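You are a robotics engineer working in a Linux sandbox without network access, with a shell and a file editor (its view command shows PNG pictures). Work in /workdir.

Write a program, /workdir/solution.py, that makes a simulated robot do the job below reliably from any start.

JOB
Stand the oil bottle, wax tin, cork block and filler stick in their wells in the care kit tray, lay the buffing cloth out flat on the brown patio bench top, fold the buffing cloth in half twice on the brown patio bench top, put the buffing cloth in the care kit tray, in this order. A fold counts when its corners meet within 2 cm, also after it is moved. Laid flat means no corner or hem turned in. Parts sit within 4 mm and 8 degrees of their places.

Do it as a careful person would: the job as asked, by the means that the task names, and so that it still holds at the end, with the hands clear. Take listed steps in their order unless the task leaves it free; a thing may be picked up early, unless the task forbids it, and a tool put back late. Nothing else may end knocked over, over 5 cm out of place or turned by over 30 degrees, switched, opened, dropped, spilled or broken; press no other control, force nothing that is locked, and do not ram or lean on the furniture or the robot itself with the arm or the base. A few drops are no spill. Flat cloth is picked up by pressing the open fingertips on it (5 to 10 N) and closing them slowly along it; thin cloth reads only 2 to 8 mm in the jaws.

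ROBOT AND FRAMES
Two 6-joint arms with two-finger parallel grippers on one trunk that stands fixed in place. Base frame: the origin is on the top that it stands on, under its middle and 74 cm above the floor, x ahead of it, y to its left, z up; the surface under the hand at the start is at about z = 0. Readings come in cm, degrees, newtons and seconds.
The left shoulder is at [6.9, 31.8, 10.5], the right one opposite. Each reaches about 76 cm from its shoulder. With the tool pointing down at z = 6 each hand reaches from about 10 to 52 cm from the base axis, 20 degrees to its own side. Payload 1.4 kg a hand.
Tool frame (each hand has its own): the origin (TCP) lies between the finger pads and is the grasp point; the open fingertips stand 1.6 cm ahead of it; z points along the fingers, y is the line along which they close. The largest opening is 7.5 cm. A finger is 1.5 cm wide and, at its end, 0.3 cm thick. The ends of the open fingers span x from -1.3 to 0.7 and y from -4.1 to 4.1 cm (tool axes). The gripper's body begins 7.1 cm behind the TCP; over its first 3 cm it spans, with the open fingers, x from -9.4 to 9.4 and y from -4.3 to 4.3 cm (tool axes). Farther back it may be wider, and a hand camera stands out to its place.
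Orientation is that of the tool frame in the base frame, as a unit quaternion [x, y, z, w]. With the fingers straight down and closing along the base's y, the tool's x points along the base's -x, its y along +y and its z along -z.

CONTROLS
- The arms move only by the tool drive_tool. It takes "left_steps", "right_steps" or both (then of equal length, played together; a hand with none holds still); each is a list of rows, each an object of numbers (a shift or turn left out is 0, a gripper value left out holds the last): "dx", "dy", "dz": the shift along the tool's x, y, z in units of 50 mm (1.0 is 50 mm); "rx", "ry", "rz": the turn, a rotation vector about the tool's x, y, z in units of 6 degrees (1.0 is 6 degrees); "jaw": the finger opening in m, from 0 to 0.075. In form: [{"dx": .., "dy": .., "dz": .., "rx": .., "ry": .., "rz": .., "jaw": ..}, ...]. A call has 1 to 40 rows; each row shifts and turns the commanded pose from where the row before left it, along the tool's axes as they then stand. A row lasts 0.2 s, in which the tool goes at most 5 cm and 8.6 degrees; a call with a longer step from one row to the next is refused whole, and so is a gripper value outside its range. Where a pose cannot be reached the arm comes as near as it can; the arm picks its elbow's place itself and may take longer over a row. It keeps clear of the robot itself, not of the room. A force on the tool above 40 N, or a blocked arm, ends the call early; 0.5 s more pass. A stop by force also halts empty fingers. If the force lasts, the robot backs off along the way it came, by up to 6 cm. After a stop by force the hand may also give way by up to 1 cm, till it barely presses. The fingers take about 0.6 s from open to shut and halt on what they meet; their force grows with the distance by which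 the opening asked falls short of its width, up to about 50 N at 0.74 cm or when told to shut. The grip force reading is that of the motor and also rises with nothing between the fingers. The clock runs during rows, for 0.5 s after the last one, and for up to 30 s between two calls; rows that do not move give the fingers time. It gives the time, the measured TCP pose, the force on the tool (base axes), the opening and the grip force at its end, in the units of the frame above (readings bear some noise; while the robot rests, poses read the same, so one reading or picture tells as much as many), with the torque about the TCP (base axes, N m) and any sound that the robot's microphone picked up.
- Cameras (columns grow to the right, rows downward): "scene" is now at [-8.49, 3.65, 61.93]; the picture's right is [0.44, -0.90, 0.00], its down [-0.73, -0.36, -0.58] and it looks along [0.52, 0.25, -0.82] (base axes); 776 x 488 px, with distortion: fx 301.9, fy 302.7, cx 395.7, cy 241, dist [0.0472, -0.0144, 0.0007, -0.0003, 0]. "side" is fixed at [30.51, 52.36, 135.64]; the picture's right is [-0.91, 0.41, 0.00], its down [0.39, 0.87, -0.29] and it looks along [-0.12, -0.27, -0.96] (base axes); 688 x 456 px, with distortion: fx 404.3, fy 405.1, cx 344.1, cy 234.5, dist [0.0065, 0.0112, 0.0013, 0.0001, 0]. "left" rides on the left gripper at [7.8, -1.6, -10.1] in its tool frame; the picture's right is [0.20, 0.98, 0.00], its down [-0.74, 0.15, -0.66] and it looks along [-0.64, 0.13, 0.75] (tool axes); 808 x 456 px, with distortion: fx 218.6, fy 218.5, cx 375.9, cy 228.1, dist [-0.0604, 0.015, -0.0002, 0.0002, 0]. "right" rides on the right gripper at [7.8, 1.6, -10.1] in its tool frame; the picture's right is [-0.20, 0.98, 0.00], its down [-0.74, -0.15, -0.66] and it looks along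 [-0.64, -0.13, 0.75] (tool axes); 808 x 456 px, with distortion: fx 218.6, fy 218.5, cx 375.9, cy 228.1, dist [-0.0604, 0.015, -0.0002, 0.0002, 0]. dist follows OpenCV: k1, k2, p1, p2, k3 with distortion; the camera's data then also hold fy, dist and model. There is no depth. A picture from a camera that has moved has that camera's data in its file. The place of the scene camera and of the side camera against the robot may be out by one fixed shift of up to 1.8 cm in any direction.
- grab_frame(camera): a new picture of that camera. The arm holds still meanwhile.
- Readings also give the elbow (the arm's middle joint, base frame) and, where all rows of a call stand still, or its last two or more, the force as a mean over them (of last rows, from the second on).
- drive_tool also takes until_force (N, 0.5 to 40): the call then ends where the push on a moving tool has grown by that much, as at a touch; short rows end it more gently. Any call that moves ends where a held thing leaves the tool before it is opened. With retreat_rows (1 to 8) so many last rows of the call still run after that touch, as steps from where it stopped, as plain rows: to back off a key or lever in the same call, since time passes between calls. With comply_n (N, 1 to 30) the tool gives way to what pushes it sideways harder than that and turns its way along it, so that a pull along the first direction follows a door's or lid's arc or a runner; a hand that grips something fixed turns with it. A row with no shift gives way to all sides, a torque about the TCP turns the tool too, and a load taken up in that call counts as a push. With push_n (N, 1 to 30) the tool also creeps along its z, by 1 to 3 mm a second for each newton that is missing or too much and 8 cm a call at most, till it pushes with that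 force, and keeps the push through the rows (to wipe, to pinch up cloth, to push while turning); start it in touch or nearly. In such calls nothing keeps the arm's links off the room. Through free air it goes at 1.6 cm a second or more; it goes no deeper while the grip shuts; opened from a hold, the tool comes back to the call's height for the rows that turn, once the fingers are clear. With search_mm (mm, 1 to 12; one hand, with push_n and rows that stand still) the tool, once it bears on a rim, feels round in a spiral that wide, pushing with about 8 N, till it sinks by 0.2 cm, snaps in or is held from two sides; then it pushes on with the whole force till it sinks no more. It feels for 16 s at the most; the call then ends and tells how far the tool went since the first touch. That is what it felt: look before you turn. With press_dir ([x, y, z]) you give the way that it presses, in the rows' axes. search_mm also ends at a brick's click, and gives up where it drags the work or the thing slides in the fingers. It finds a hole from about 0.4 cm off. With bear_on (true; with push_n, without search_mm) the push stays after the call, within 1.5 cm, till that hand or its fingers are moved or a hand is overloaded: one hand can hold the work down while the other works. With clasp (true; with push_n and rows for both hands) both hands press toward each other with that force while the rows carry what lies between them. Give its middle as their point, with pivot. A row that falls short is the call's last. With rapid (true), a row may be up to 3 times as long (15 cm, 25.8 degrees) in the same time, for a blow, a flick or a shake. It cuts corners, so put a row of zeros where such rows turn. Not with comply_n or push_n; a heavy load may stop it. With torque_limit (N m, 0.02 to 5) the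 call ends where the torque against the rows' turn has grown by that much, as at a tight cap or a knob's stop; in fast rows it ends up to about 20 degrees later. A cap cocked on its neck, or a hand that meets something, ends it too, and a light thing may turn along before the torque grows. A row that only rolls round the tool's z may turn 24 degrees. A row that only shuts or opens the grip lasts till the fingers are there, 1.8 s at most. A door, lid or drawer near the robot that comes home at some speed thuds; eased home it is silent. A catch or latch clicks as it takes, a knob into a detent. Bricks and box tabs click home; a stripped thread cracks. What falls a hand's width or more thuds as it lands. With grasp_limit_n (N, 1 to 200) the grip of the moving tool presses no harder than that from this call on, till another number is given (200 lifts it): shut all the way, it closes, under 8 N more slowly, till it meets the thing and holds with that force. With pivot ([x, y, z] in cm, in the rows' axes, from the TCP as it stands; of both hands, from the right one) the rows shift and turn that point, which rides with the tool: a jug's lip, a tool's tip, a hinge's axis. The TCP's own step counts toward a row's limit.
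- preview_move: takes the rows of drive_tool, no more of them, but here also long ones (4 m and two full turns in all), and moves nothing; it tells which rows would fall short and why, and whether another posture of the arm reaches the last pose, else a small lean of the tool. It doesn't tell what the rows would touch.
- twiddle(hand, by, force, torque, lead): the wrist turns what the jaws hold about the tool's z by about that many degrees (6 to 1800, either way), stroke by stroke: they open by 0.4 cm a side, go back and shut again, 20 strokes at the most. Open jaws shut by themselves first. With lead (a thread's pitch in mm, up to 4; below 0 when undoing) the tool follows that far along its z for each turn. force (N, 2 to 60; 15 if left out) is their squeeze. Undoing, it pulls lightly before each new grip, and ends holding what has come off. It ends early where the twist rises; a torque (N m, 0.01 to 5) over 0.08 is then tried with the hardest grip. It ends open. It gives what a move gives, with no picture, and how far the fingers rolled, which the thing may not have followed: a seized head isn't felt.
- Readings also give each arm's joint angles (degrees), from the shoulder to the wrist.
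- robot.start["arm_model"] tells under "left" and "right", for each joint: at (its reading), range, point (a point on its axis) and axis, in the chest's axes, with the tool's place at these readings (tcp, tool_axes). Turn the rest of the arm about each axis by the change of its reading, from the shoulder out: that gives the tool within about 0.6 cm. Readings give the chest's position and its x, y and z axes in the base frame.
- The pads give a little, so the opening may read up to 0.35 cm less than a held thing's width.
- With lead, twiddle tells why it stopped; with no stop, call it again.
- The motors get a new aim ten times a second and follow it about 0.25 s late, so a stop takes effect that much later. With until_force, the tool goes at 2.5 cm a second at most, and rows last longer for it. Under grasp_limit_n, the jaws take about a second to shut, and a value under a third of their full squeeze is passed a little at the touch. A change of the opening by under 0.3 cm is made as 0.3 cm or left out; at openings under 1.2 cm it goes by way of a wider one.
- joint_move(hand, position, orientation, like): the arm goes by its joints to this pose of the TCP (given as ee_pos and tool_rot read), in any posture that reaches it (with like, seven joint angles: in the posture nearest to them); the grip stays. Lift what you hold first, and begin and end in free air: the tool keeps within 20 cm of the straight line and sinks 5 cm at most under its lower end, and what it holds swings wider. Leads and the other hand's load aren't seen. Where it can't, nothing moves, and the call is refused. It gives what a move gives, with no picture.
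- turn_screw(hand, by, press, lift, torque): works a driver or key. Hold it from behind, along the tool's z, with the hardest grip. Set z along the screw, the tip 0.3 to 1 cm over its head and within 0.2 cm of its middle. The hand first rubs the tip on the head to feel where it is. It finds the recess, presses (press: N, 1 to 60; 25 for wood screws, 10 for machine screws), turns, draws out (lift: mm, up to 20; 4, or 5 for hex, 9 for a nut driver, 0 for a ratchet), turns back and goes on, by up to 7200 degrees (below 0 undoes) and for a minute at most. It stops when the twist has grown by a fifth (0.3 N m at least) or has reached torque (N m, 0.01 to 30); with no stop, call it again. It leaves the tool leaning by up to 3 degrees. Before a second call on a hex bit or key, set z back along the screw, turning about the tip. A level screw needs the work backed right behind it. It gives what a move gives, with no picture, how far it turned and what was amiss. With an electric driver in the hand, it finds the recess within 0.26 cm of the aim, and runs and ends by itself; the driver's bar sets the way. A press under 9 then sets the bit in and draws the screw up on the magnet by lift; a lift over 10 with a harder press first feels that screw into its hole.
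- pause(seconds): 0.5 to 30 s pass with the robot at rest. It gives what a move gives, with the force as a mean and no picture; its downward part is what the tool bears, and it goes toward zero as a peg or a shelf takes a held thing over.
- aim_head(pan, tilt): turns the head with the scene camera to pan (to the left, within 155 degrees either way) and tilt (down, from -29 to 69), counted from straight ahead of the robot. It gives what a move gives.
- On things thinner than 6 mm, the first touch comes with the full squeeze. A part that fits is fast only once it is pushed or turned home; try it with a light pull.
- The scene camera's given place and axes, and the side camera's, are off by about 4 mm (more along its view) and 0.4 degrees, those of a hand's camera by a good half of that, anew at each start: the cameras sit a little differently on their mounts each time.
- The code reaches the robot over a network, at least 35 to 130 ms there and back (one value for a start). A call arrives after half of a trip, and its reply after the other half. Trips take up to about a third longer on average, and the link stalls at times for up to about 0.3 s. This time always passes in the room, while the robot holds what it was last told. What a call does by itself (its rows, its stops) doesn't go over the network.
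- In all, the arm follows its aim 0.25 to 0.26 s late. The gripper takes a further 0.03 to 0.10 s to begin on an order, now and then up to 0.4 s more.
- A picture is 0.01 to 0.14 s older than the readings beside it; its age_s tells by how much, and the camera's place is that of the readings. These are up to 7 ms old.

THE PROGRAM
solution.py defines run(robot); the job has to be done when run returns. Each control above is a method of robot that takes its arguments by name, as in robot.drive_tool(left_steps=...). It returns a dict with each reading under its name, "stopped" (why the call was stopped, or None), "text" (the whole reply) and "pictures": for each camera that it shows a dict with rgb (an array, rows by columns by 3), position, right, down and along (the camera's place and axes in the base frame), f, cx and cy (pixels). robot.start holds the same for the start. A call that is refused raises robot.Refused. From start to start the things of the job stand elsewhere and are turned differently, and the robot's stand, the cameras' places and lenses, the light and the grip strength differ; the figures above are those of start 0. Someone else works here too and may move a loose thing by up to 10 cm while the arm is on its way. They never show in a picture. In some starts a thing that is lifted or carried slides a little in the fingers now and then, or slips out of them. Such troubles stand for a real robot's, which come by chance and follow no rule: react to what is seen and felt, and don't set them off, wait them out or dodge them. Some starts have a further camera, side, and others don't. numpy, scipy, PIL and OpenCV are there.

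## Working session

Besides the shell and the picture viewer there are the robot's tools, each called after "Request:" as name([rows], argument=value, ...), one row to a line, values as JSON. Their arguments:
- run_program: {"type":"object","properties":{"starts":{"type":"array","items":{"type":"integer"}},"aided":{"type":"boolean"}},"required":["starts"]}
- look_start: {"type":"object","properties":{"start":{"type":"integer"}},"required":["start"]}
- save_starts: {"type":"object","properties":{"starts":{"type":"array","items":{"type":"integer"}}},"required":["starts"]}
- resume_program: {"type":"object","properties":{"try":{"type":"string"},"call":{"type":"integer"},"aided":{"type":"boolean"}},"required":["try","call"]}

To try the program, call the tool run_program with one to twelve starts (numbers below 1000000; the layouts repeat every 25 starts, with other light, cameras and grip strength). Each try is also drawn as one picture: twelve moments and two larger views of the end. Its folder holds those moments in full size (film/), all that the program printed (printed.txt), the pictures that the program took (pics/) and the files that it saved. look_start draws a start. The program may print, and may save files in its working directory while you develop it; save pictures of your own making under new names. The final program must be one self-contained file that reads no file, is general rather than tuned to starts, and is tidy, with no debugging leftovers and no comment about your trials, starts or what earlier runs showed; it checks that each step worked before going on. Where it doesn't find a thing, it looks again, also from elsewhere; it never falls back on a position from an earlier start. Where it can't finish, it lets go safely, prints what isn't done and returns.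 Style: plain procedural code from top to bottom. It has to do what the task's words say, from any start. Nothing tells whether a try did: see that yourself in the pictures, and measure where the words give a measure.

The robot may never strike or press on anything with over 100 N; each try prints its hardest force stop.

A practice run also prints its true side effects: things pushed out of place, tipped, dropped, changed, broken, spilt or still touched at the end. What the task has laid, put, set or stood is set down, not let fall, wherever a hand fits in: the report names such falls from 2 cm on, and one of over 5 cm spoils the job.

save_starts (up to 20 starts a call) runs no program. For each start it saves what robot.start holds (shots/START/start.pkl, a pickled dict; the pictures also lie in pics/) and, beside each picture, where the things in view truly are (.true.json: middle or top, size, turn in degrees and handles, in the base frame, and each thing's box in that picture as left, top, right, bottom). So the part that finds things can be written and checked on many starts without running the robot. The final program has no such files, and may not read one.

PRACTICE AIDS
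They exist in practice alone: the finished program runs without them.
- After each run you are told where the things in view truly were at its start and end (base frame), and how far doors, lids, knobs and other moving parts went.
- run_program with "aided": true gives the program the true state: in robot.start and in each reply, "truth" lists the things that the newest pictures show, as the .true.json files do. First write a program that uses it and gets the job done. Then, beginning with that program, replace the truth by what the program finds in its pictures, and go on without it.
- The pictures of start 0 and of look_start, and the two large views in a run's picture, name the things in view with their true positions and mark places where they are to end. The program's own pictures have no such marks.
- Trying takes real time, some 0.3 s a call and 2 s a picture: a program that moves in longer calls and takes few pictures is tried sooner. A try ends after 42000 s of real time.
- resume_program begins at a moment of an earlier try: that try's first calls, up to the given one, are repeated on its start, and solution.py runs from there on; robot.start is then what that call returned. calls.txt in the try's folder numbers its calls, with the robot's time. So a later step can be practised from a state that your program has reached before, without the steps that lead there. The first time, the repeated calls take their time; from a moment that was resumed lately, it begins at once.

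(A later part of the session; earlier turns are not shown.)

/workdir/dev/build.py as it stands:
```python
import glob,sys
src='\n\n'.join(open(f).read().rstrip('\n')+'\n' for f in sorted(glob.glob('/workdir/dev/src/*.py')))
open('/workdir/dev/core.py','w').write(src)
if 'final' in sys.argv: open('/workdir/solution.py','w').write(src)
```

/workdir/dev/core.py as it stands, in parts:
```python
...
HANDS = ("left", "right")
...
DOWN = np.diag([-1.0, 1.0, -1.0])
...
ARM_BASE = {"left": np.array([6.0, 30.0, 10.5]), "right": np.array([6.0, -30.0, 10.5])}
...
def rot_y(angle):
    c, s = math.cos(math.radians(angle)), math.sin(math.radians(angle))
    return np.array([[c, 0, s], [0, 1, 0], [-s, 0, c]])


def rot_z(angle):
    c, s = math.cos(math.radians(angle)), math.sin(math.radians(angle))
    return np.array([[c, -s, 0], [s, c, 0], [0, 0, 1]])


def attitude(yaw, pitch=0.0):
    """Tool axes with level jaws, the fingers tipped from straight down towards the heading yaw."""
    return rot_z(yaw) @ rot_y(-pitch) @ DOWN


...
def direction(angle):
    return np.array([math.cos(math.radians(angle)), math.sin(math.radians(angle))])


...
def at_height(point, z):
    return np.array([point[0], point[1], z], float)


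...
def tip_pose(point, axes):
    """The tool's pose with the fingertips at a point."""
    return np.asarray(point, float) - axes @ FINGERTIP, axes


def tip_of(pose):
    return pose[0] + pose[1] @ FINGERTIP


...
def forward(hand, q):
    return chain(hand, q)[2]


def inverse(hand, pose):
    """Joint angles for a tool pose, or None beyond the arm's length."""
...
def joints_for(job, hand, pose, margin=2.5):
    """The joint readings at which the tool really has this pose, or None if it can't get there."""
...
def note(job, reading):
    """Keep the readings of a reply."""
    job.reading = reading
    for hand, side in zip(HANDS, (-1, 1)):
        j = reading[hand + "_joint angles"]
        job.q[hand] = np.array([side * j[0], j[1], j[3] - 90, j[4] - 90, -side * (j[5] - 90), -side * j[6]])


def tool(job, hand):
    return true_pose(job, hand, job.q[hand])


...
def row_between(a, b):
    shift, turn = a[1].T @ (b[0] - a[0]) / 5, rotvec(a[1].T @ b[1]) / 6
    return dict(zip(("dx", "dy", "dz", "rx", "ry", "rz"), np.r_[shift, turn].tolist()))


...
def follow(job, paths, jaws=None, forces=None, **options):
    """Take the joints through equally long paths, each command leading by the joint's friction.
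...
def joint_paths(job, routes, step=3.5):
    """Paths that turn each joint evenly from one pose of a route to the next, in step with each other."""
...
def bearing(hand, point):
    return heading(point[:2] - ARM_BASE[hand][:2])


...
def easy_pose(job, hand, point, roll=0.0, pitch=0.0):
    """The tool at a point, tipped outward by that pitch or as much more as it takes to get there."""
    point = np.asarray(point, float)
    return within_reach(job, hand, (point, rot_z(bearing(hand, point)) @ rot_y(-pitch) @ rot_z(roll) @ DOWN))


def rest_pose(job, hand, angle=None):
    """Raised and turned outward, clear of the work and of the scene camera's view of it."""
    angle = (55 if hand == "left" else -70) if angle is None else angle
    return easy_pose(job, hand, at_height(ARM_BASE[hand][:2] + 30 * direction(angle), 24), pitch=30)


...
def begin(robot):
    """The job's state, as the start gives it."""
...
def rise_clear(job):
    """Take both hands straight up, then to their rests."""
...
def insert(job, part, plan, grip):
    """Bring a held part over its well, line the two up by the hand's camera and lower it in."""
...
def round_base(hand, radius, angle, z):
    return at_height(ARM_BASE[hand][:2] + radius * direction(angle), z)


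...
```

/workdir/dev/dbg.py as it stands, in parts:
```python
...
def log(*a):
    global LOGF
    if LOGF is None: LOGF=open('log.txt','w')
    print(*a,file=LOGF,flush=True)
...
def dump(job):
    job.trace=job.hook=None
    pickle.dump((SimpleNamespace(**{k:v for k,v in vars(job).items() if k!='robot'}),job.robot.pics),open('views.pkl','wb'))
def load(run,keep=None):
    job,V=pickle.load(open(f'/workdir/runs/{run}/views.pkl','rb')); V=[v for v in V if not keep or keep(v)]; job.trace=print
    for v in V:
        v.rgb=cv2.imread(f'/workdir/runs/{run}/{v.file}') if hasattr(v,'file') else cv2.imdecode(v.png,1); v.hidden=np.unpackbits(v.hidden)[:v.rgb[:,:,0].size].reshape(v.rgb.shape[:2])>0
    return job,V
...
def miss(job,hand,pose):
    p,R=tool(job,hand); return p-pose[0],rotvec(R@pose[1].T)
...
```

```bash
cd /workdir; for s in 103 104 105 109; do echo == $s; grep -v -e '^  press' -e '^aim' -e quad runs/042_start$s/log.txt | awk '/KEEP parts/{p=1} p' | cut -c1-150 | head -60; done; ls runs/042_start108; sed -n 250,275p runs/042_start108/calls.txt | cut -c1-250
```

```text
== 103
KEEP parts calls 162 t 233.8
CLOTH s0  [[25.5, 74.9, 0.3], [13.2, 75.7, 0.1], [1.7, 78.3, 0.1], [7.1, 63.5, 0.3]] 0.24 t 241.1 calls 167
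STOPPED drive_tool stopped in row 3 (left hand): the held thing left the tool; the commanded pose is now the measured one
  pinch left [ 7.6 63.8] yaw 80 tilt 0 off [ 0.5 -0.4  0.6] w 0.36
CLOTH s1  [[19.7, -15.9, 0.2], [28.7, -22.4, 0.1], [33.6, -14.0, 0.4], [15.0, -18.2, 0.1]] 0.21 t 290.1 calls 182
hold 2.9
lay [[34.0, -15.0], [15.0, -25.0]] -63 False
  pinch left [ 31.2 -17.4] yaw -63 tilt 24 off [ 0.  -0.1  0.8] w 0.0
  pinch right [ 17.6 -24.8] yaw -63 tilt 0 off [-0.2 -0.1 -0. ] w 0.31
  pinch left [ 30.7 -17.8] yaw -63 tilt 24 off [ 0.2 -0.1  0.8] w 0.28
STOPPED drive_tool stopped in row 5 (left hand): the held thing left the tool; the commanded pose is now the measured one
TROUBLE stopped in row 5 (left hand): the held thing left the tool; the commanded pose is now the measured one
CLOTH s2  [[19.6, -16.0, 0.2], [29.6, -22.0, 0.1], [34.7, -13.4, 0.9], [14.9, -16.8, 0.1]] 0.24 t 341.1 calls 199
hold -1.6
lay [[35.0, -22.0], [14.0, -27.0]] -76 True
  pinch left [ 32.  -21.6] yaw -76 tilt 32 off [ 0.6 -0.3  1.9] w 0.22
  pinch right [ 16.  -26.7] yaw -76 tilt 0 off [0.8 0.2 3.4] w 0.2
apart 15.8 [(0, 0), (0, 0)]
TROUBLE the left hand didn't get to its place
TROUBLE the left hand didn't get to its place
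TROUBLE the left hand didn't get to its place
TROUBLE the left hand didn't get to its place
TROUBLE the left hand didn't get to its place
TROUBLE the left hand didn't get to its place
KEEP flat calls 219 t 373.0
FAILED Traceback (most recent call last):
  File "/workdir/dev/dbg.py", line 94, in run
    try: f(Spy(robot),box)
         ~^^^^^^^^^^^^^^^^
  File "solution.py", line 19, in run
    keep(job,'flat'); fold_once(job,shape); shape,t=state(job,'f1')
                      ~~~~~~~~~^^^^^^^^^^^
  File "/workdir/dev/core.py", line 1778, in fold_once
    take(job, shape, spots)
    ~~~~^^^^^^^^^^^^^^^^^^^
  File "/workdir/dev/dbg.py", line 62, in g
    r=f(*a,**k)
  File "/workdir/dev/core.py", line 1562, in take
    travel(job, {hand: above(pose, 4) for hand, pose in spots.items()}, dict.fromkeys(spots, PINCH_OPENING))
    ~~~~~~^^^^^^^^^^^^^^^^^^^^^^^^^^^^^^^^^^^^^^^^^^^^^^^^^^^^^^^^^^^^^^^^^^^^^^^^^^^^^^^^^^^^^^^^^^^^^^^^^^
  File "/workdir/dev/core.py", line 716, in travel
    raise Trouble(f"the {hand} hand didn't get to its place")
core.Trouble: the left hand didn't get to its place

== 104
KEEP parts calls 148 t 217.4
CLOTH s0  [[18.3, 65.6, 0.3], [6.0, 67.8, 0.1], [-6.3, 68.9, 0.1], [0.5, 50.2, 0.1]] 0.23 t 224.8 calls 153
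  pinch left [13.8 69.2] yaw 17 tilt 0 off [ 0.2 -0.1  0.8] w 0.34
CLOTH s1  [[15.2, -25.5, 0.1], [28.5, -18.2, 0.4], [39.1, -6.7, 0.2], [34.0, -12.4, 0.1]] 0.29 t 266.1 calls 166
hold 25.9
lay [[46.0, -10.0], [19.0, -26.0]] -60 True
  pinch left [ 43.4 -10.4] yaw -60 tilt 24 off [0.2 0.2 0.5] w 0.22
  pinch right [ 18. -23.] yaw -45 tilt 0 off [ 0.2 -0.1 -0.3] w 0.2
apart 41.7 [(0, 0), (15, 15)]
CLOTH s2  [[56.9, -42.9, 0.1], [41.0, -26.4, 0.6], [51.4, 0.3, 0.1], [39.3, -18.0, 0.1]] 0.35 t 318.4 calls 190
hold 17.8
lay [[40.0, -17.0], [52.0, -42.0]] 26 False
  pinch left [ 43.  -16.6] yaw -64 tilt 32 off [ 0.1 -0.2  0.6] w 0.41
  pinch right [ 52.2 -37.6] yaw 26 tilt 8 off [ 0.5 -0.5 -0.1] w 0.29
apart 25.7 [(-90, -90), (0, 0)]
CLOTH s3  [[14.8, -33.3, 0.7], [17.8, -11.5, 0.1], [24.8, 4.1, 3.5], [15.6, -2.6, 1.1]] 0.32 t 361.5 calls 207
hold 24.9
lay [[31.0, -4.0], [21.0, -34.0]] -18 True
  pinch left [28.  -4.6] yaw -18 tilt 0 off [ 0.3 -0.4  0.4] w 0.53
  pinch right [ 18.7 -32.3] yaw -18 tilt 12 off [-0.2 -0.1 -0. ] w 0.24
apart 34.8 [(0, 0), (0, 0)]
CLOTH s4  [[48.9, -39.3, 1.0], [38.0, -25.3, 0.6], [50.6, 4.4, 0.4], [41.5, -11.0, 1.8]] 0.41 t 406.1 calls 226
hold 19.4
lay [[46.0, -1.0], [39.0, -25.0]] -16 False
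  pinch left [47.5 -1.7] yaw -16 tilt 16 off [-0.6 -0.5  0.2] w 0.36
  pinch right [ 40.5 -23.5] yaw -16 tilt 0 off [ 0.2  0.3 -0.1] w 0.63
apart 22.5 [(0, 0), (0, 0)]
CLOTH s5  [[35.4, -27.3, 0.4], [21.8, -27.6, 2.3], [21.6, -2.8, 0.1], [48.9, -2.8, 0.1]] 0.67 t 451.4 calls 242
hold 26.2
lay [[49.0, -4.0], [40.0, -33.0]] -17 True
  pinch left [47.5 -6.2] yaw -17 tilt 24 off [ 0.3 -0.1  0.3] w 0.21
  pinch right [ 38.9 -30.3] yaw -17 tilt 0 off [ 0.3  0.3 -0.3] w 0.5
apart 26.7 [(0, 0), (0, 0)]
CLOTH s6  [[48.2, -28.8, 0.5], [34.6, -31.6, 0.1], [20.2, -4.5, 0.4], [53.8, -0.1, 0.1]] 0.76 t 494.1 calls 259
hold 26.7
lay [[21.0, -5.0], [53.0, -1.0]] 97 True
TROUBLE the right hand didn't get to its place
TROUBLE the left hand didn't get to its place
CLOTH s8  [[48.2, -28.8, 0.5], [34.6, -31.6, 0.1], [20.2, -4.5, 0.4], [53.8, -0.1, 0.1]] 0.76 t 510.4 calls 265
== 105
KEEP parts calls 178 t 280.3
CLOTH s0  [[22.5, 68.5, 0.4], [10.2, 70.7, 0.1], [-3.1, 69.0, 0.1], [5.3, 56.1, 0.1]] 0.2 t 287.8 calls 183
  pinch left [-0.2 66.6] yaw -170 tilt 0 off [ 0.2 -0.6  1. ] w 0.44
CLOTH s1  [[33.7, -6.5, 0.1], [37.3, -7.8, 1.7], [24.7, -24.1, 0.2], [21.7, -22.7, 0.1]] 0.25 t 338.2 calls 196
hold 20.2
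lay [[38.0, -9.0], [20.0, -26.0]] -46 True
  pinch left [33.4 -8.8] yaw -46 tilt 8 off [ 0.2 -0.2  0.6] w 0.76
  pinch right [ 20.4 -23.6] yaw -46 tilt 0 off [ 0.4  0.4 -0.1] w 0.4
apart 22.8 [(0, 0), (0, 0)]
CLOTH s2  [[49.4, -2.0, 0.1], [27.3, -14.1, 0.1], [55.8, -26.7, 0.1], [51.5, -22.2, 0.1]] 0.51 t 382.0 calls 214
hold 22.1
lay [[28.0, -14.0], [49.0, -30.0]] 51 False
  pinch left [ 30.9 -14.6] yaw 51 tilt 4 off [0.2 0.3 0.4] w 0.28
  pinch right [ 47.6 -26. ] yaw 51 tilt 0 off [ 0.1  0.4 -0. ] w 0.28
apart 33.8 [(0, 0), (0, 0)]
CLOTH s3  [[37.9, -21.6, 0.1], [18.2, -2.1, 0.1], [23.8, -31.8, 0.4], [20.8, -39.4, 0.1]] 0.63 t 432.4 calls 239
hold 22.1
lay [[18.0, -2.0], [42.0, -27.0]] 43 True
  pinch left [20.5 -5. ] yaw 43 tilt 0 off [-0.1  0.1  0.3] w 0.22
  pinch right [ 40.2 -26.6] yaw -227 tilt 16 off [-0.7 -0.6 -0.1] w 0.18
apart 34.9 [(0, 0), (90, 90)]
CLOTH s4  [[53.8, -34.0, 0.1], [52.8, -1.1, 0.1], [23.4, -7.5, 0.3], [35.3, -35.0, 0.1]] 0.77 t 478.9 calls 259
hold 25.6
lay [[24.0, -7.0], [31.0, -35.0]] 14 False
  pinch left [ 26.6 -10.4] yaw 14 tilt 0 off [0.4 0.  0.3] w 0.28
  pinch right [ 32.8 -32.8] yaw 14 tilt 0 off [ 0.3 -0.3 -0.1] w 0.16
apart 43.0 [(0, 0), (0, 0)]
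CLOTH s5  [[45.1, -14.3, 0.5], [44.7, 4.0, 0.1], [19.5, 1.0, 0.6], [46.2, 2.9, 0.1]] 0.29 t 530.5 calls 286
hold 10.9
lay [[20.0, -1.0], [45.0, -14.0]] 62 False
  pinch left [24.8 -1.4] yaw 47 tilt 12 off [-0.  -0.1  0.4] w 0.36
  pinch right [ 42.8 -11.8] yaw 62 tilt 0 off [-0.4  0.1 -0.1] w 0.22
apart 40.7 [(-15, -15), (0, 0)]
CLOTH s6  [[20.0, -46.0, 0.5], [34.6, -19.8, 0.1], [19.2, 1.0, 0.1], [35.8, -24.3, 2.1]] 0.38 t 584.6 calls 315
hold 20.3
lay [[19.0, 0.0], [37.0, -25.0]] 37 True
  pinch left [20.9 -4.4] yaw 37 tilt 0 off [ 0.4 -0.4  0.4] w 0.18
  pinch right [ 34.1 -23.2] yaw 37 tilt 0 off [-0.3  0.4 -0.2] w 0.24
STOPPED drive_tool stopped in row 5 (left hand): the held thing left the tool; the commanded pose is now the measured one
TROUBLE stopped in row 5 (left hand): the held thing left the tool; the commanded pose is now the measured one
CLOTH s7  [[23.7, -46.2, 0.2], [36.5, -19.8, 0.1], [19.1, 1.5, 0.1], [38.5, -24.1, 1.5]] 0.39 t 614.3 calls 328
hold 27.2
lay [[20.0, 1.0], [40.0, -24.0]] 37 True
  pinch left [22.2 -1.8] yaw 37 tilt 4 off [-0.3  0.3  0.4] w 0.28
  pinch right [ 35.9 -23.1] yaw 37 tilt 0 off [-0.4  0.3 -0.1] w 0.26
apart 30.1 [(0, 0), (0, 0)]
CLOTH s8  [[19.3, -27.9, 0.1], [35.3, -4.3, 0.1], [51.7, -2.9, 0.1], [53.0, -37.6, 0.1]] 0.75 t 657.3 calls 347
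== 109
KEEP parts calls 171 t 258.8
CLOTH s0  [[26.6, 63.6, 0.1], [14.1, 66.2, 0.1], [3.9, 66.8, 0.1], [7.7, 51.4, 0.2]] 0.22 t 266.0 calls 176
  pinch left [21.6 65.8] yaw -35 tilt 0 off [-0.5 -0.7  0.6] w 0.41
CLOTH s1  [[22.8, -25.9, 1.1], [37.3, -15.1, 1.3], [48.4, 1.6, 0.7], [24.0, -17.6, 0.3]] 0.35 t 312.1 calls 189
hold 21.6
lay [[45.0, -0.0], [19.0, -11.0]] -68 False
  pinch left [43.2 -2.8] yaw -68 tilt 12 off [-1.   0.4  0.3] w 0.31
  pinch right [ 21.1 -11.5] yaw -68 tilt 4 off [-0.2 -0.3 -0.2] w 0.2
apart 28.3 [(0, 0), (0, 0)]
CLOTH s2  [[26.2, -35.5, 0.1], [42.2, -23.6, 0.1], [17.7, -8.7, 0.8], [28.8, -26.6, 0.1]] 0.37 t 355.7 calls 208
hold 22.0
lay [[21.0, -3.0], [42.0, -24.0]] 47 True
  pinch left [22.7 -6. ] yaw 47 tilt 0 off [0.8 0.  0.5] w 0.36
  pinch right [ 39.6 -22.2] yaw 47 tilt 0 off [-0.4 -0.  -0.3] w 0.27
apart 30.5 [(0, 0), (0, 0)]
CLOTH s3  [[17.9, -27.8, 0.1], [51.9, -38.0, 0.1], [48.8, -5.6, 0.1], [34.8, 2.8, 0.1]] 0.82 t 401.3 calls 229
hold 30.7
lay [[33.0, 4.0], [19.0, -27.0]] -24 False
  pinch left [34.7  0.7] yaw -84 tilt 4 off [-0.7 -0.2  0.3] w 0.0
  pinch right [ 19.6 -25.8] yaw -24 tilt 0 off [-0.  -0.2 -0.4] w 0.29
  pinch left [34.9  0.1] yaw -84 tilt 4 off [-0.7 -0.2  0.3] w 0.31
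STOPPED drive_tool stopped in row 2 (left hand): the held thing left the tool; the commanded pose is now the measured one
TROUBLE stopped in row 2 (left hand): the held thing left the tool; the commanded pose is now the measured one
CLOTH s4  [[39.4, -35.0, 3.1], [35.3, -36.3, 0.1], [34.2, -37.7, 0.2], [34.9, -30.2, 0.1]] 0.14 t 455.6 calls 251
hold -inf
  pinch right [ 43.6 -31. ] yaw 9 tilt 0 off [-0.4  0.7 -0.2] w 0.48
CLOTH s5  [[30.4, -26.3, 0.1], [22.8, -38.3, 0.2], [26.4, -41.1, 0.1], [41.0, -15.2, 0.3]] 0.33 t 491.5 calls 263
hold 17.5
lay [[35.0, -15.0], [19.0, -34.0]] -42 False
  pinch left [ 32.6 -18.8] yaw -42 tilt 28 off [ 0.3 -0.6  0.8] w 0.53
  pinch right [ 21.2 -33. ] yaw -42 tilt 0 off [-0.6 -0.   0. ] w 0.27
apart 19.6 [(0, 0), (0, 0)]
CLOTH s6  [[27.6, -13.9, 0.1], [24.1, -20.0, 0.2], [37.9, -21.2, 0.1], [23.2, 4.1, 0.1]] 0.37 t 533.0 calls 279
hold 15.5
lay [[24.0, 4.0], [38.0, -20.0]] 30 True
  pinch left [23.1  0. ] yaw -60 tilt 12 off [-0.1 -0.1  0.5] w 0.46
  pinch right [ 35.8 -18.8] yaw 30 tilt 0 off [-0.1 -0.1 -0.2] w 0.26
apart 27.4 [(-90, -154), (0, 0)]
CLOTH s7  [[28.6, 1.2, 0.1], [24.9, -28.8, 0.1], [54.9, -33.8, 0.4], [54.5, -1.2, 0.1]] 0.83 t 579.2 calls 298
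hold 26.8
lay [[28.0, 3.0], [25.0, -31.0]] -5 False
  pinch left [30.4 -0.1] yaw -95 tilt 0 off [-0.4  0.1  0.3] w 0.0
  pinch right [ 25.8 -28.2] yaw -5 tilt 0 off [-0.3 -0.3 -0.3] w 0.2
STOPPED drive_tool stopped in row 4 (left hand): the held thing left the tool; the commanded pose is now the measured one
  pinch left [30.7 -0.6] yaw -95 tilt 0 off [-0.4  0.   0.3] w 0.2
apart 32.2 [(-90, -90), (0, 0)]
CLOTH s8  [[22.3, -5.7, 0.4], [19.9, -35.4, 0.1], [35.2, -39.1, 1.1], [35.0, -5.2, 0.1]] 0.55 t 626.6 calls 322
calls.txt
film
film.png
job_flat.pkl
job_parts.pkl
log.txt
pics
printed.txt
solution.py
v
views.pkl
250 512.1 s drive_tool
251 513.2 s pause
252 513.3 s grab_frame
253 513.6 s grab_frame
254 515.3 s drive_tool
255 526.9 s drive_tool
256 528.4 s drive_tool
257 529.6 s drive_tool
258 531.8 s drive_tool
259 534.4 s drive_tool
260 535.8 s drive_tool
261 537.1 s drive_tool
262 539.3 s drive_tool
263 541.1 s drive_tool
264 542.5 s drive_tool
265 543.7 s drive_tool
266 544.8 s drive_tool
267 546.8 s drive_tool
268 547.8 s drive_tool
269 549.9 s drive_tool
270 550.8 s drive_tool
271 551.7 s drive_tool
272 552.6 s drive_tool
273 553.4 s drive_tool
```

```bash
cd /workdir/dev; cat > t40.py <<'E'
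from dbg import *
for s in (102,103,104,108,106,107,111):
    job=pickle.load(open(f'/workdir/runs/042_start{s}/views.pkl','rb'))[0]
    print(s)
    for h in HANDS:
        print('  ',h,'q',job.q[h].round(0),'cmd',None if inverse(h,job.command[h]) is None else inverse(h,job.command[h]).round(0),'tip',tip_of(tool(job,h)).round(1),'cmdpos',job.command[h][0].round(1),job.reading[h+'_joint angles'],job.reading[h+'_width'])
    print('   ',job.reading['text'][:300].replace('\n',' | '))
E
python3 t40.py; ls ../runs/042_start108/film
```

```text
102
   left q [ 54.  -5.  -5. -20.  -1.   4.] cmd [ 55.  -6.  -5. -20.  -2.   4.] tip [24.  54.9 22.4] cmdpos [24.5 54.7 24.3] [-54.4, -5.3, 0.0, 85.3, 69.9, 88.9, 3.5] 2.47
   right q [-72.  -9.  -3. -21.   1.   4.] cmd [-72. -10.  -2. -22.   2.   3.] tip [ 16.6 -58.7  22.6] cmdpos [ 15.2 -58.4  25.3] [-72.1, -9.4, 0.0, 87.1, 69.0, 88.7, -3.7] 2.5
    time: 715.6 | left_ee_pos: [24.47, 54.78, 23.94] | left_tool_rot: [-0.466, 0.846, 0.103, 0.238] | left_force: [0.3, 0.9, 2.1] | left_wrist_torque: [-0.02, 0.08, -0.01] | left_width: 2.47 | left_gripper_force: 0.0 | left_joint angles: [-54.4, -5.3, 0.0, 85.3, 69.9, 88.9, 3.5] | left_elbow: [5.79, 29.6, 36.8] | right_e
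103
   left q [-65. -17.  -4. -52.   3.  -4.] cmd [-64. -10.   0. -52.  -5. -13.] tip [22.5 -3.6 37.3] cmdpos [22.7 -6.  31.3] [65.4, -16.7, 0.0, 86.5, 38.0, 93.0, -4.4] 3.98
   right q [ 48. -33. -16.  -3. -22. -64.] cmd [ 14. -16.  45. -27.   3.  61.] tip [ 20.6 -18.3  37.4] cmdpos [ 22.5 -29.    5.2] [48.5, -32.9, 0.0, 74.1, 87.2, 112.2, 64.4] 3.98
    time: 374.3 | left_ee_pos: [22.45, -2.96, 38.38] | left_tool_rot: [0.449, 0.671, -0.28, 0.519] | left_force: [-0.7, 2.0, -4.2] | left_wrist_torque: [0.09, 0.09, 0.07] | left_width: 3.98 | left_gripper_force: 0.0 | left_joint angles: [65.4, -16.7, 0.0, 86.5, 38.0, 93.0, -4.4] | left_elbow: [3.69, 35.09, 35.79] | right
104
   left q [ 58.  -8.   0. -24.  -2.  -0.] cmd [ 57.  -7.  -1. -23.  -1.  -1.] tip [23.7 55.5 21. ] cmdpos [22.8 55.8 23.1] [-57.8, -7.8, 0.0, 90.5, 65.8, 88.2, -0.1] 3.98
   right q [-67.  -6.  -5. -17.  -3.  -1.] cmd [-68.  -7.  -4. -18.  -2.  -1.] tip [ 16.6 -58.9  22.4] cmdpos [ 16.4 -57.5  24.4] [-66.7, -5.8, 0.0, 84.7, 73.1, 93.1, 0.8] 4.05
    time: 510.4 | left_ee_pos: [22.8, 55.76, 22.96] | left_tool_rot: [-0.461, 0.845, 0.119, 0.245] | left_force: [-3.1, -2.9, -5.1] | left_wrist_torque: [0.03, -0.14, 0.04] | left_width: 3.98 | left_gripper_force: 0.1 | left_joint angles: [-57.8, -7.8, 0.0, 90.5, 65.8, 88.2, -0.1] | left_elbow: [5.21, 28.71, 36.69] | rig
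108
   left q [-65.  36. -32. -14.  -6.  61.] cmd [-62.  43. -40. -11.  -6.  39.] tip [ 20.7 -12.   10.1] cmdpos [ 23.  -11.3  10.7] [65.2, 36.5, 0.0, 57.6, 76.0, 84.4, 60.7] 4.03
   right q [ -9. -23.  28.  -3.  -6.  10.] cmd [ -5.   4.  26. -32.   1.  95.] tip [ 17.2 -34.4  13.1] cmdpos [ 34.8 -36.7   5.9] [-9.0, -22.7, 0.0, 117.5, 87.2, 95.6, -9.8] 4.0
    time: 553.4 | left_ee_pos: [19.75, -12.69, 12.42] | left_tool_rot: [0.043, 0.994, -0.1, -0.004] | left_force: [-4.1, 8.2, -3.5] | left_wrist_torque: [-0.03, -0.07, 0.1] | left_width: 4.03 | left_gripper_force: 0.0 | left_joint angles: [65.2, 36.5, 0.0, 57.6, 76.0, 84.4, 60.7] | left_elbow: [13.4, 13.88, 31.69] | righ
106
   left q [ 59.  -8.  -3. -22.  -3.  -2.] cmd [ 59.  -9.  -3. -23.  -2.  -2.] tip [23.5 54.9 22.7] cmdpos [22.4 55.9 25.3] [-58.8, -8.5, 0.0, 86.6, 67.8, 87.3, -1.5] 3.99
   right q [-69.  -7.  -6. -17.  -1.  -5.] cmd [-69.  -7.  -6. -17.  -1.  -6.] tip [ 16.3 -58.9  23.3] cmdpos [ 16.4 -57.3  25.1] [-69.0, -6.7, 0.0, 83.8, 73.2, 91.0, 5.2] 4.62
    time: 374.8 | left_ee_pos: [22.47, 55.87, 25.16] | left_tool_rot: [-0.452, 0.842, 0.128, 0.264] | left_force: [3.4, 2.3, 3.7] | left_wrist_torque: [-0.06, 0.06, 0.09] | left_width: 3.99 | left_gripper_force: 0.1 | left_joint angles: [-58.8, -8.5, 0.0, 86.6, 67.8, 87.3, -1.5] | left_elbow: [4.98, 28.4, 36.59] | right_
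107
   left q [ 65.  -1. -72. -16.   9.  -3.] cmd [-53.  -7. -54. -29.   4.   2.] tip [15.6 56.4 55. ] cmdpos [24.6  7.5 57. ] [-65.3, -0.8, 0.0, 18.5, 73.9, 98.7, -2.8] 0.2
   right q [-72.  -6.  -4. -20.  -0.  -2.] cmd [-72.  -6.  -4. -19.  -1.  -3.] tip [ 16.2 -59.3  22.1] cmdpos [ 15.5 -58.8  23.7] [-71.6, -6.1, 0.0, 85.7, 70.5, 90.1, 2.3] 6.4
    time: 304.0 | left_ee_pos: [14.83, 55.7, 57.03] | left_tool_rot: [-0.416, 0.583, 0.435, 0.546] | left_force: [-0.7, 1.7, 2.3] | left_wrist_torque: [-0.08, 0.15, -0.01] | left_width: 0.2 | left_gripper_force: 54.3 | left_joint angles: [-65.3, -0.8, 0.0, 18.5, 73.9, 98.7, -2.8] | left_elbow: [6.69, 31.51, 36.91] | left
111
   left q [-56.  62. -62. -23.   1.  -0.] cmd [-56.  62. -62. -23.   1.  -0.] tip [ 36.4 -15.8   3.5] cmdpos [ 37.4 -15.3   5. ] [55.5, 62.0, 0.0, 28.2, 66.8, 90.8, -0.1] 0.2
   right q [-26. -13. -22.  -8.  25.  10.] cmd [-26. -13. -24.  -8.  23.  11.] tip [ 31.6 -35.5  34.1] cmdpos [ 31.4 -35.9  36.2] [-25.7, -12.9, 0.0, 68.4, 82.5, 65.4, -10.5] 0.0
    time: 455.6 | left_ee_pos: [37.42, -15.34, 5.03] | left_tool_rot: [0.456, 0.867, -0.087, 0.18] | left_force: [-0.3, -0.3, 0.0] | left_wrist_torque: [-0.02, 0.0, 0.0] | left_width: 0.2 | left_gripper_force: 56.9 | left_joint angles: [55.5, 62.0, 0.0, 28.2, 66.8, 90.8, -0.1] | left_elbow: [20.3, 9.09, 22.9] | right_ee_
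00_0s.png
01_32s.png
02_71s.png
03_109s.png
04_142s.png
05_182s.png
06_238s.png
07_285s.png
08_387s.png
09_433s.png
10_482s.png
11_553s.png
```

```bash
cd /workdir; cat > solution.py <<'E'
import sys; sys.path.insert(0,'/workdir/dev')
from dbg import *
def txt(r): return ' | '.join(l for l in r['text'].split('\n') if not any(l.startswith(k) for k in('left_','right_','chest','head','time','truth')))[:500]
def rows_to(job,goals):
    rows={}
    P=joint_paths(job,{h:[g] for h,g in goals.items()})
    for h,path in P.items():
        poses=[job.command[h]]+[forward(h,q) for q in path]
        rows[h+'_steps']=[row_between(a,b) for a,b in zip(poses,poses[1:])][:40]
    return rows
@guarded
def run(robot,box):
    job=begin(robot); box.append(job); job.trace=log
    rise_clear(job)
    def go(goals,name):
        t=time.time(); r=robot.preview_move(**rows_to(job,goals)); log(name,'PREVIEW',round(time.time()-t,2),{k:v for k,v in r.items() if k not in('text','pictures','truth')},r['text'][:600])
        P=joint_paths(job,{h:[g] for h,g in goals.items()}); follow(job,P); log('   MOVE',txt(job.reading))
        for h,g in goals.items(): log('   miss',h,*miss(job,h,g),job.q[h].round(),P[h][-1].round())
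    go({'right':tip_pose((24,-36,9),attitude(0,0))},'r0')
    go({'right':tip_pose((17.6,-35.9,7),attitude(-1,-16))},'r1')
    go({'right':tip_pose((17.6,-35.9,2),attitude(-1,-16))},'r2')
    go({'right':tip_pose((14,-33,4),attitude(-1,-16))},'r3')
    go({'right':tip_pose((30,-36,12),attitude(0,0))},'r4')
    go({'left':tip_pose((35,20,26),attitude(0,30))},'l0')
    go({'left':tip_pose((25,-3,22),attitude(-40,20))},'l1')
    go({'left':tip_pose((25,-6,22),attitude(-40,20)),'right':tip_pose((25,-16,22),attitude(30,20))},'both')
    go({'left':tip_pose((25,-3,22),attitude(-40,20)),'right':tip_pose((30,-36,12),attitude(0,0))},'back')
    go({'left':tip_pose((35,20,26),attitude(0,30))},'l0')
E
python3 dev/build.py
```

```text
(no output)
```

Request:
run_program(starts=[0], aided=true)

```text
start 0: the program ran to its end; ended at 29 s after 22 calls; force stops 0; side effects: none; picture: runs/043_start0/film.png
truly, at the start (base frame, cm): worktop oil bottle middle [53.2, 29.5, 5.2], turned -67.0 degrees; wax tin middle [45.4, -4.7, 1.9], turned -56.0 degrees; cork block middle [54.7, 11.2, 1.9], turned -75.0 degrees; filler stick middle [42.1, 34.7, 3.4], turned 131.0 degrees; buffing cloth middle [10.1, 65.9, 2.1], its own corners [[22.6, 69.8, 0.1], [10.0, 71.5, 0.1], [-2.6, 70.9, 0.1], [6.6, 54.9, 0.1]], 23% lying open; brown patio bench top top [27.0, -15.0, 0.0], turned -90.0 degrees; care kit tray top [28.6, 17.0, 0.6], turned -90.0 degrees
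truly, at the end (base frame, cm): worktop oil bottle middle [53.2, 29.5, 5.2], turned -67.0 degrees; wax tin middle [45.4, -4.7, 1.9], turned -56.0 degrees; cork block middle [54.7, 11.2, 1.9], turned -75.0 degrees; filler stick middle [42.1, 34.7, 3.4], turned 131.0 degrees; buffing cloth middle [10.1, 65.9, 2.1], its own corners [[22.6, 69.8, 0.1], [10.0, 71.5, 0.1], [-2.6, 70.9, 0.1], [6.6, 54.9, 0.1]], 23% lying open; brown patio bench top top [27.0, -15.0, 0.0], turned -90.0 degrees; care kit tray top [28.6, 17.0, 0.6], turned -90.0 degrees; care kit tray middle [32.5, 17.0, 1.8], turned 90.0 degrees; care kit carton middle [4.5, -61.0, 5.5], turned 96.0 degrees
```

```bash
cd /workdir; cat runs/043_start0/log.txt | cut -c1-900
```

```text
r0 PREVIEW 0.3 {'stopped': None, 'every row is in reach': ''} every row is in reach
   MOVE right joints allow a turn about the tool's z of: [150.0, -110.0]
   miss right [-0.11  0.08  0.07] [ 0.84 -0.34 -0.2 ] [-16.  -9.  27. -18.   1.  15.] [-15.  -8.  27. -18.  -0.  15.]
r1 PREVIEW 0.06 {'stopped': None, 'every row is in reach': ''} every row is in reach
   MOVE right joints allow a turn about the tool's z of: [140.0, -110.0]
   miss right [ 0.01  0.09 -0.21] [ 0.37  0.23 -0.22] [-16.  -5.  34. -13.  -4.  14.] [-16.  -6.  34. -13.  -4.  15.]
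r2 PREVIEW 0.06 {'stopped': None, 'every row is in reach': ''} every row is in reach
   MOVE right joints allow a turn about the tool's z of: [0.0, -90.0]
   miss right [-0.28  0.11 -0.15] [0.35 0.98 0.25] [-16.  -1.  43. -25.  -4.  15.] [-16.  -1.  42. -25.  -4.  15.]
r3 PREVIEW 0.08 {'stopped': None, 'right hand would fall short': "row 1, 2, 3, 4 (row 1: the arm would meet the robot's body; short by 0.5 cm and 0.0 degrees; no clear posture reaches the last pose from here; it does with the tool turned by [-20.0, 22.0, 6.0] degrees about the base axes)"} right hand would fall short: row 1, 2, 3, 4 (row 1: the arm would meet the robot's body; short by 0.5 cm and 0.0 degrees; no clear posture reaches the last pose from here; it does with the tool turned by [-20.0, 22.0, 6.0] degrees about the base axes)
   MOVE right hand out of reach, approached as far as the arm can: row 1 (row 1: the arm would meet the robot's body; short by 1.4 cm and 1.0 degrees) | right joints allow a turn about the tool's z of: [0.0, -90.0]
   miss right [ 3.35 -2.75 -2.32] [0.26 0.69 0.45] [-16.  -1.  43. -26.  -4.  15.] [-10. -13.  47. -18.  -3.   9.]
r4 PREVIEW 0.07 {'stopped': None, 'every row is in reach': ''} every row is in reach
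   MOVE right joints allow a turn about the tool's z of: [140.0, -100.0]
   miss right [ 3.77 -2.66 -2.73] [-0.41  1.15  1.31] [-14.  14.   2. -16.  -1.  16.] [-12.   4.   8. -12.  -0.  12.]
l0 PREVIEW 0.07 {'stopped': None, 'every row is in reach': ''} every row is in reach
   MOVE left joints allow a turn about the tool's z of: [150.0, -100.0]
   miss left [-0.03 -0.06 -0.36] [-0.01  0.83 -0.3 ] [-23.  -2. -17.  -9.  11.  20.] [-23.  -2. -17.  -9.  11.  20.]
l1 PREVIEW 0.29 {'stopped': None, 'every row is in reach': ''} every row is in reach
   MOVE left joints allow a turn about the tool's z of: [0.0, -100.0]
   miss left [-0.21 -0.01 -0.29] [-0.15  0.31 -0.03] [-61.  22. -37.  -3.   7.  20.] [-61.  22. -39.  -2.   7.  20.]
both PREVIEW 0.08 {'stopped': None, 'every row is in reach': ''} every row is in reach
   MOVE left joints allow a turn about the tool's z of: [0.0, -90.0] | right joints allow a turn about the tool's z of: [130.0, -10.0]
   miss left [ 0.89 -2.06  0.37] [-4.93 -2.27 -0.1 ] [-63.  32. -54.  -2.   8.  22.] [-63.  32. -55.  -2.   8.  22.]
   miss right [ 4.02 -3.14 -1.81] [-0.24 -1.75  0.78] [ 26. -11.   3. -14.   1.   5.] [ 37. -12.  -1.  -7.  -2.  -7.]
back PREVIEW 0.28 {'stopped': None, 'every row is in reach': ''} every row is in reach
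   MOVE left joints allow a turn about the tool's z of: [140.0, -100.0] | right joints allow a turn about the tool's z of: [140.0, -100.0]
   miss left [ 0.03 -0.5  -0.26] [-0.43  0.23 -0.16] [-61.  23. -39.  -3.   7.  20.] [-61.  22. -39.  -2.   7.  20.]
   miss right [ 2.97 -2.42 -3.31] [0.09 2.98 1.72] [-14.  14.   4. -15.  -1.  16.] [-12.   4.   8. -12.  -0.  12.]
l0 PREVIEW 0.07 {'stopped': None, 'every row is in reach': ''} every row is in reach
   MOVE left joints allow a turn about the tool's z of: [150.0, -100.0]
   miss left [-0.19 -0.04 -0.15] [-0.15  0.02 -0.4 ] [-23.  -2. -16.  -9.  11.  20.] [-23.  -2. -17.  -9.  11.  20.]
```

```bash
cd /workdir
cat > solution.py <<'E'
import sys,re; sys.path.insert(0,'/workdir/dev')
from dbg import *
@guarded
def run(robot,box):
    job=begin(robot); box.append(job); job.trace=log
    rise_clear(job); rng=np.random.default_rng(0); D=[]
    for hand in HANDS:
        b0=0 if hand=='right' else -30
        follow(job,joint_paths(job,{hand:[easy_pose(job,hand,round_base(hand,30,b0,24),pitch=30)]}))
        for n in range(1100):
            z=rng.choice([0,0,0,3,8,14,20,28,36]); yaw=rng.uniform(-150,150); 
            if n%2==0 and hand=='right' or n%4==0:
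                b=rng.uniform(-70,70); a=ARM_BASE[hand][:2]+27*direction(b); way=-direction(b)
            else:
                b=rng.uniform(-85,-10) if (hand=='left')==(n%3>0) else rng.uniform(-30,60)*(1 if hand=='left' else -1); a=28*direction(b); way=-direction(b)
            R=attitude(yaw*.6+bearing(hand,a),rng.uniform(-25,35)) if z<10 else rot_z(bearing(hand,a))@rot_y(-rng.uniform(z-10,z+35))@rot_z(yaw*.6)@DOWN
            poses=[tip_pose(at_height(a+.6*k*way,z),R) for k in range(39)]
            ok=[joints_for(job,hand,p,3) is not None for p in poses]
            if not ok[0]: continue
            m=ok.index(False) if False in ok else 39; poses=poses[:m]
            rows=[row_between(p,q) for p,q in zip([job.command[hand]]+poses,poses)]
            try: t=robot.preview_move(**{hand+'_steps':rows})['text']
            except robot.Refused as e: log('refused',e); continue
            f=re.search(r'row (\d+)',t); D.append((hand,poses,int(f.group(1))-1 if f else None,t[:200]))
        follow(job,joint_paths(job,{hand:[rest_pose(job,hand)]}))
    pickle.dump((D,job.mount),open('self.pkl','wb'))
E
```

```text
(no output)
```

Request:
run_program(starts=[0], aided=true)

```text
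start 0: the program ran to its end; ended at 82 s after 1596 calls; force stops 0; side effects: none; picture: runs/044_start0/film.png
truly, at the start (base frame, cm): worktop oil bottle middle [53.2, 29.5, 5.2], turned -67.0 degrees; wax tin middle [45.4, -4.7, 1.9], turned -56.0 degrees; cork block middle [54.7, 11.2, 1.9], turned -75.0 degrees; filler stick middle [42.1, 34.7, 3.4], turned 131.0 degrees; buffing cloth middle [10.1, 65.9, 2.1], its own corners [[22.6, 69.8, 0.1], [10.0, 71.5, 0.1], [-2.6, 70.9, 0.1], [6.6, 54.9, 0.1]], 23% lying open; brown patio bench top top [27.0, -15.0, 0.0], turned -90.0 degrees; care kit tray top [28.6, 17.0, 0.6], turned -90.0 degrees
truly, at the end (base frame, cm): worktop oil bottle middle [53.2, 29.5, 5.2], turned -67.0 degrees; wax tin middle [45.4, -4.7, 1.9], turned -56.0 degrees; cork block middle [54.7, 11.2, 1.9], turned -75.0 degrees; filler stick middle [42.1, 34.7, 3.4], turned 131.0 degrees; buffing cloth middle [10.1, 65.9, 2.1], its own corners [[22.6, 69.8, 0.1], [10.0, 71.5, 0.1], [-2.6, 70.9, 0.1], [6.6, 54.9, 0.1]], 23% lying open; brown patio bench top top [27.0, -15.0, 0.0], turned -90.0 degrees; care kit tray top [28.6, 17.0, 0.6], turned -90.0 degrees; care kit carton middle [4.5, -61.0, 5.5], turned 96.0 degrees
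```

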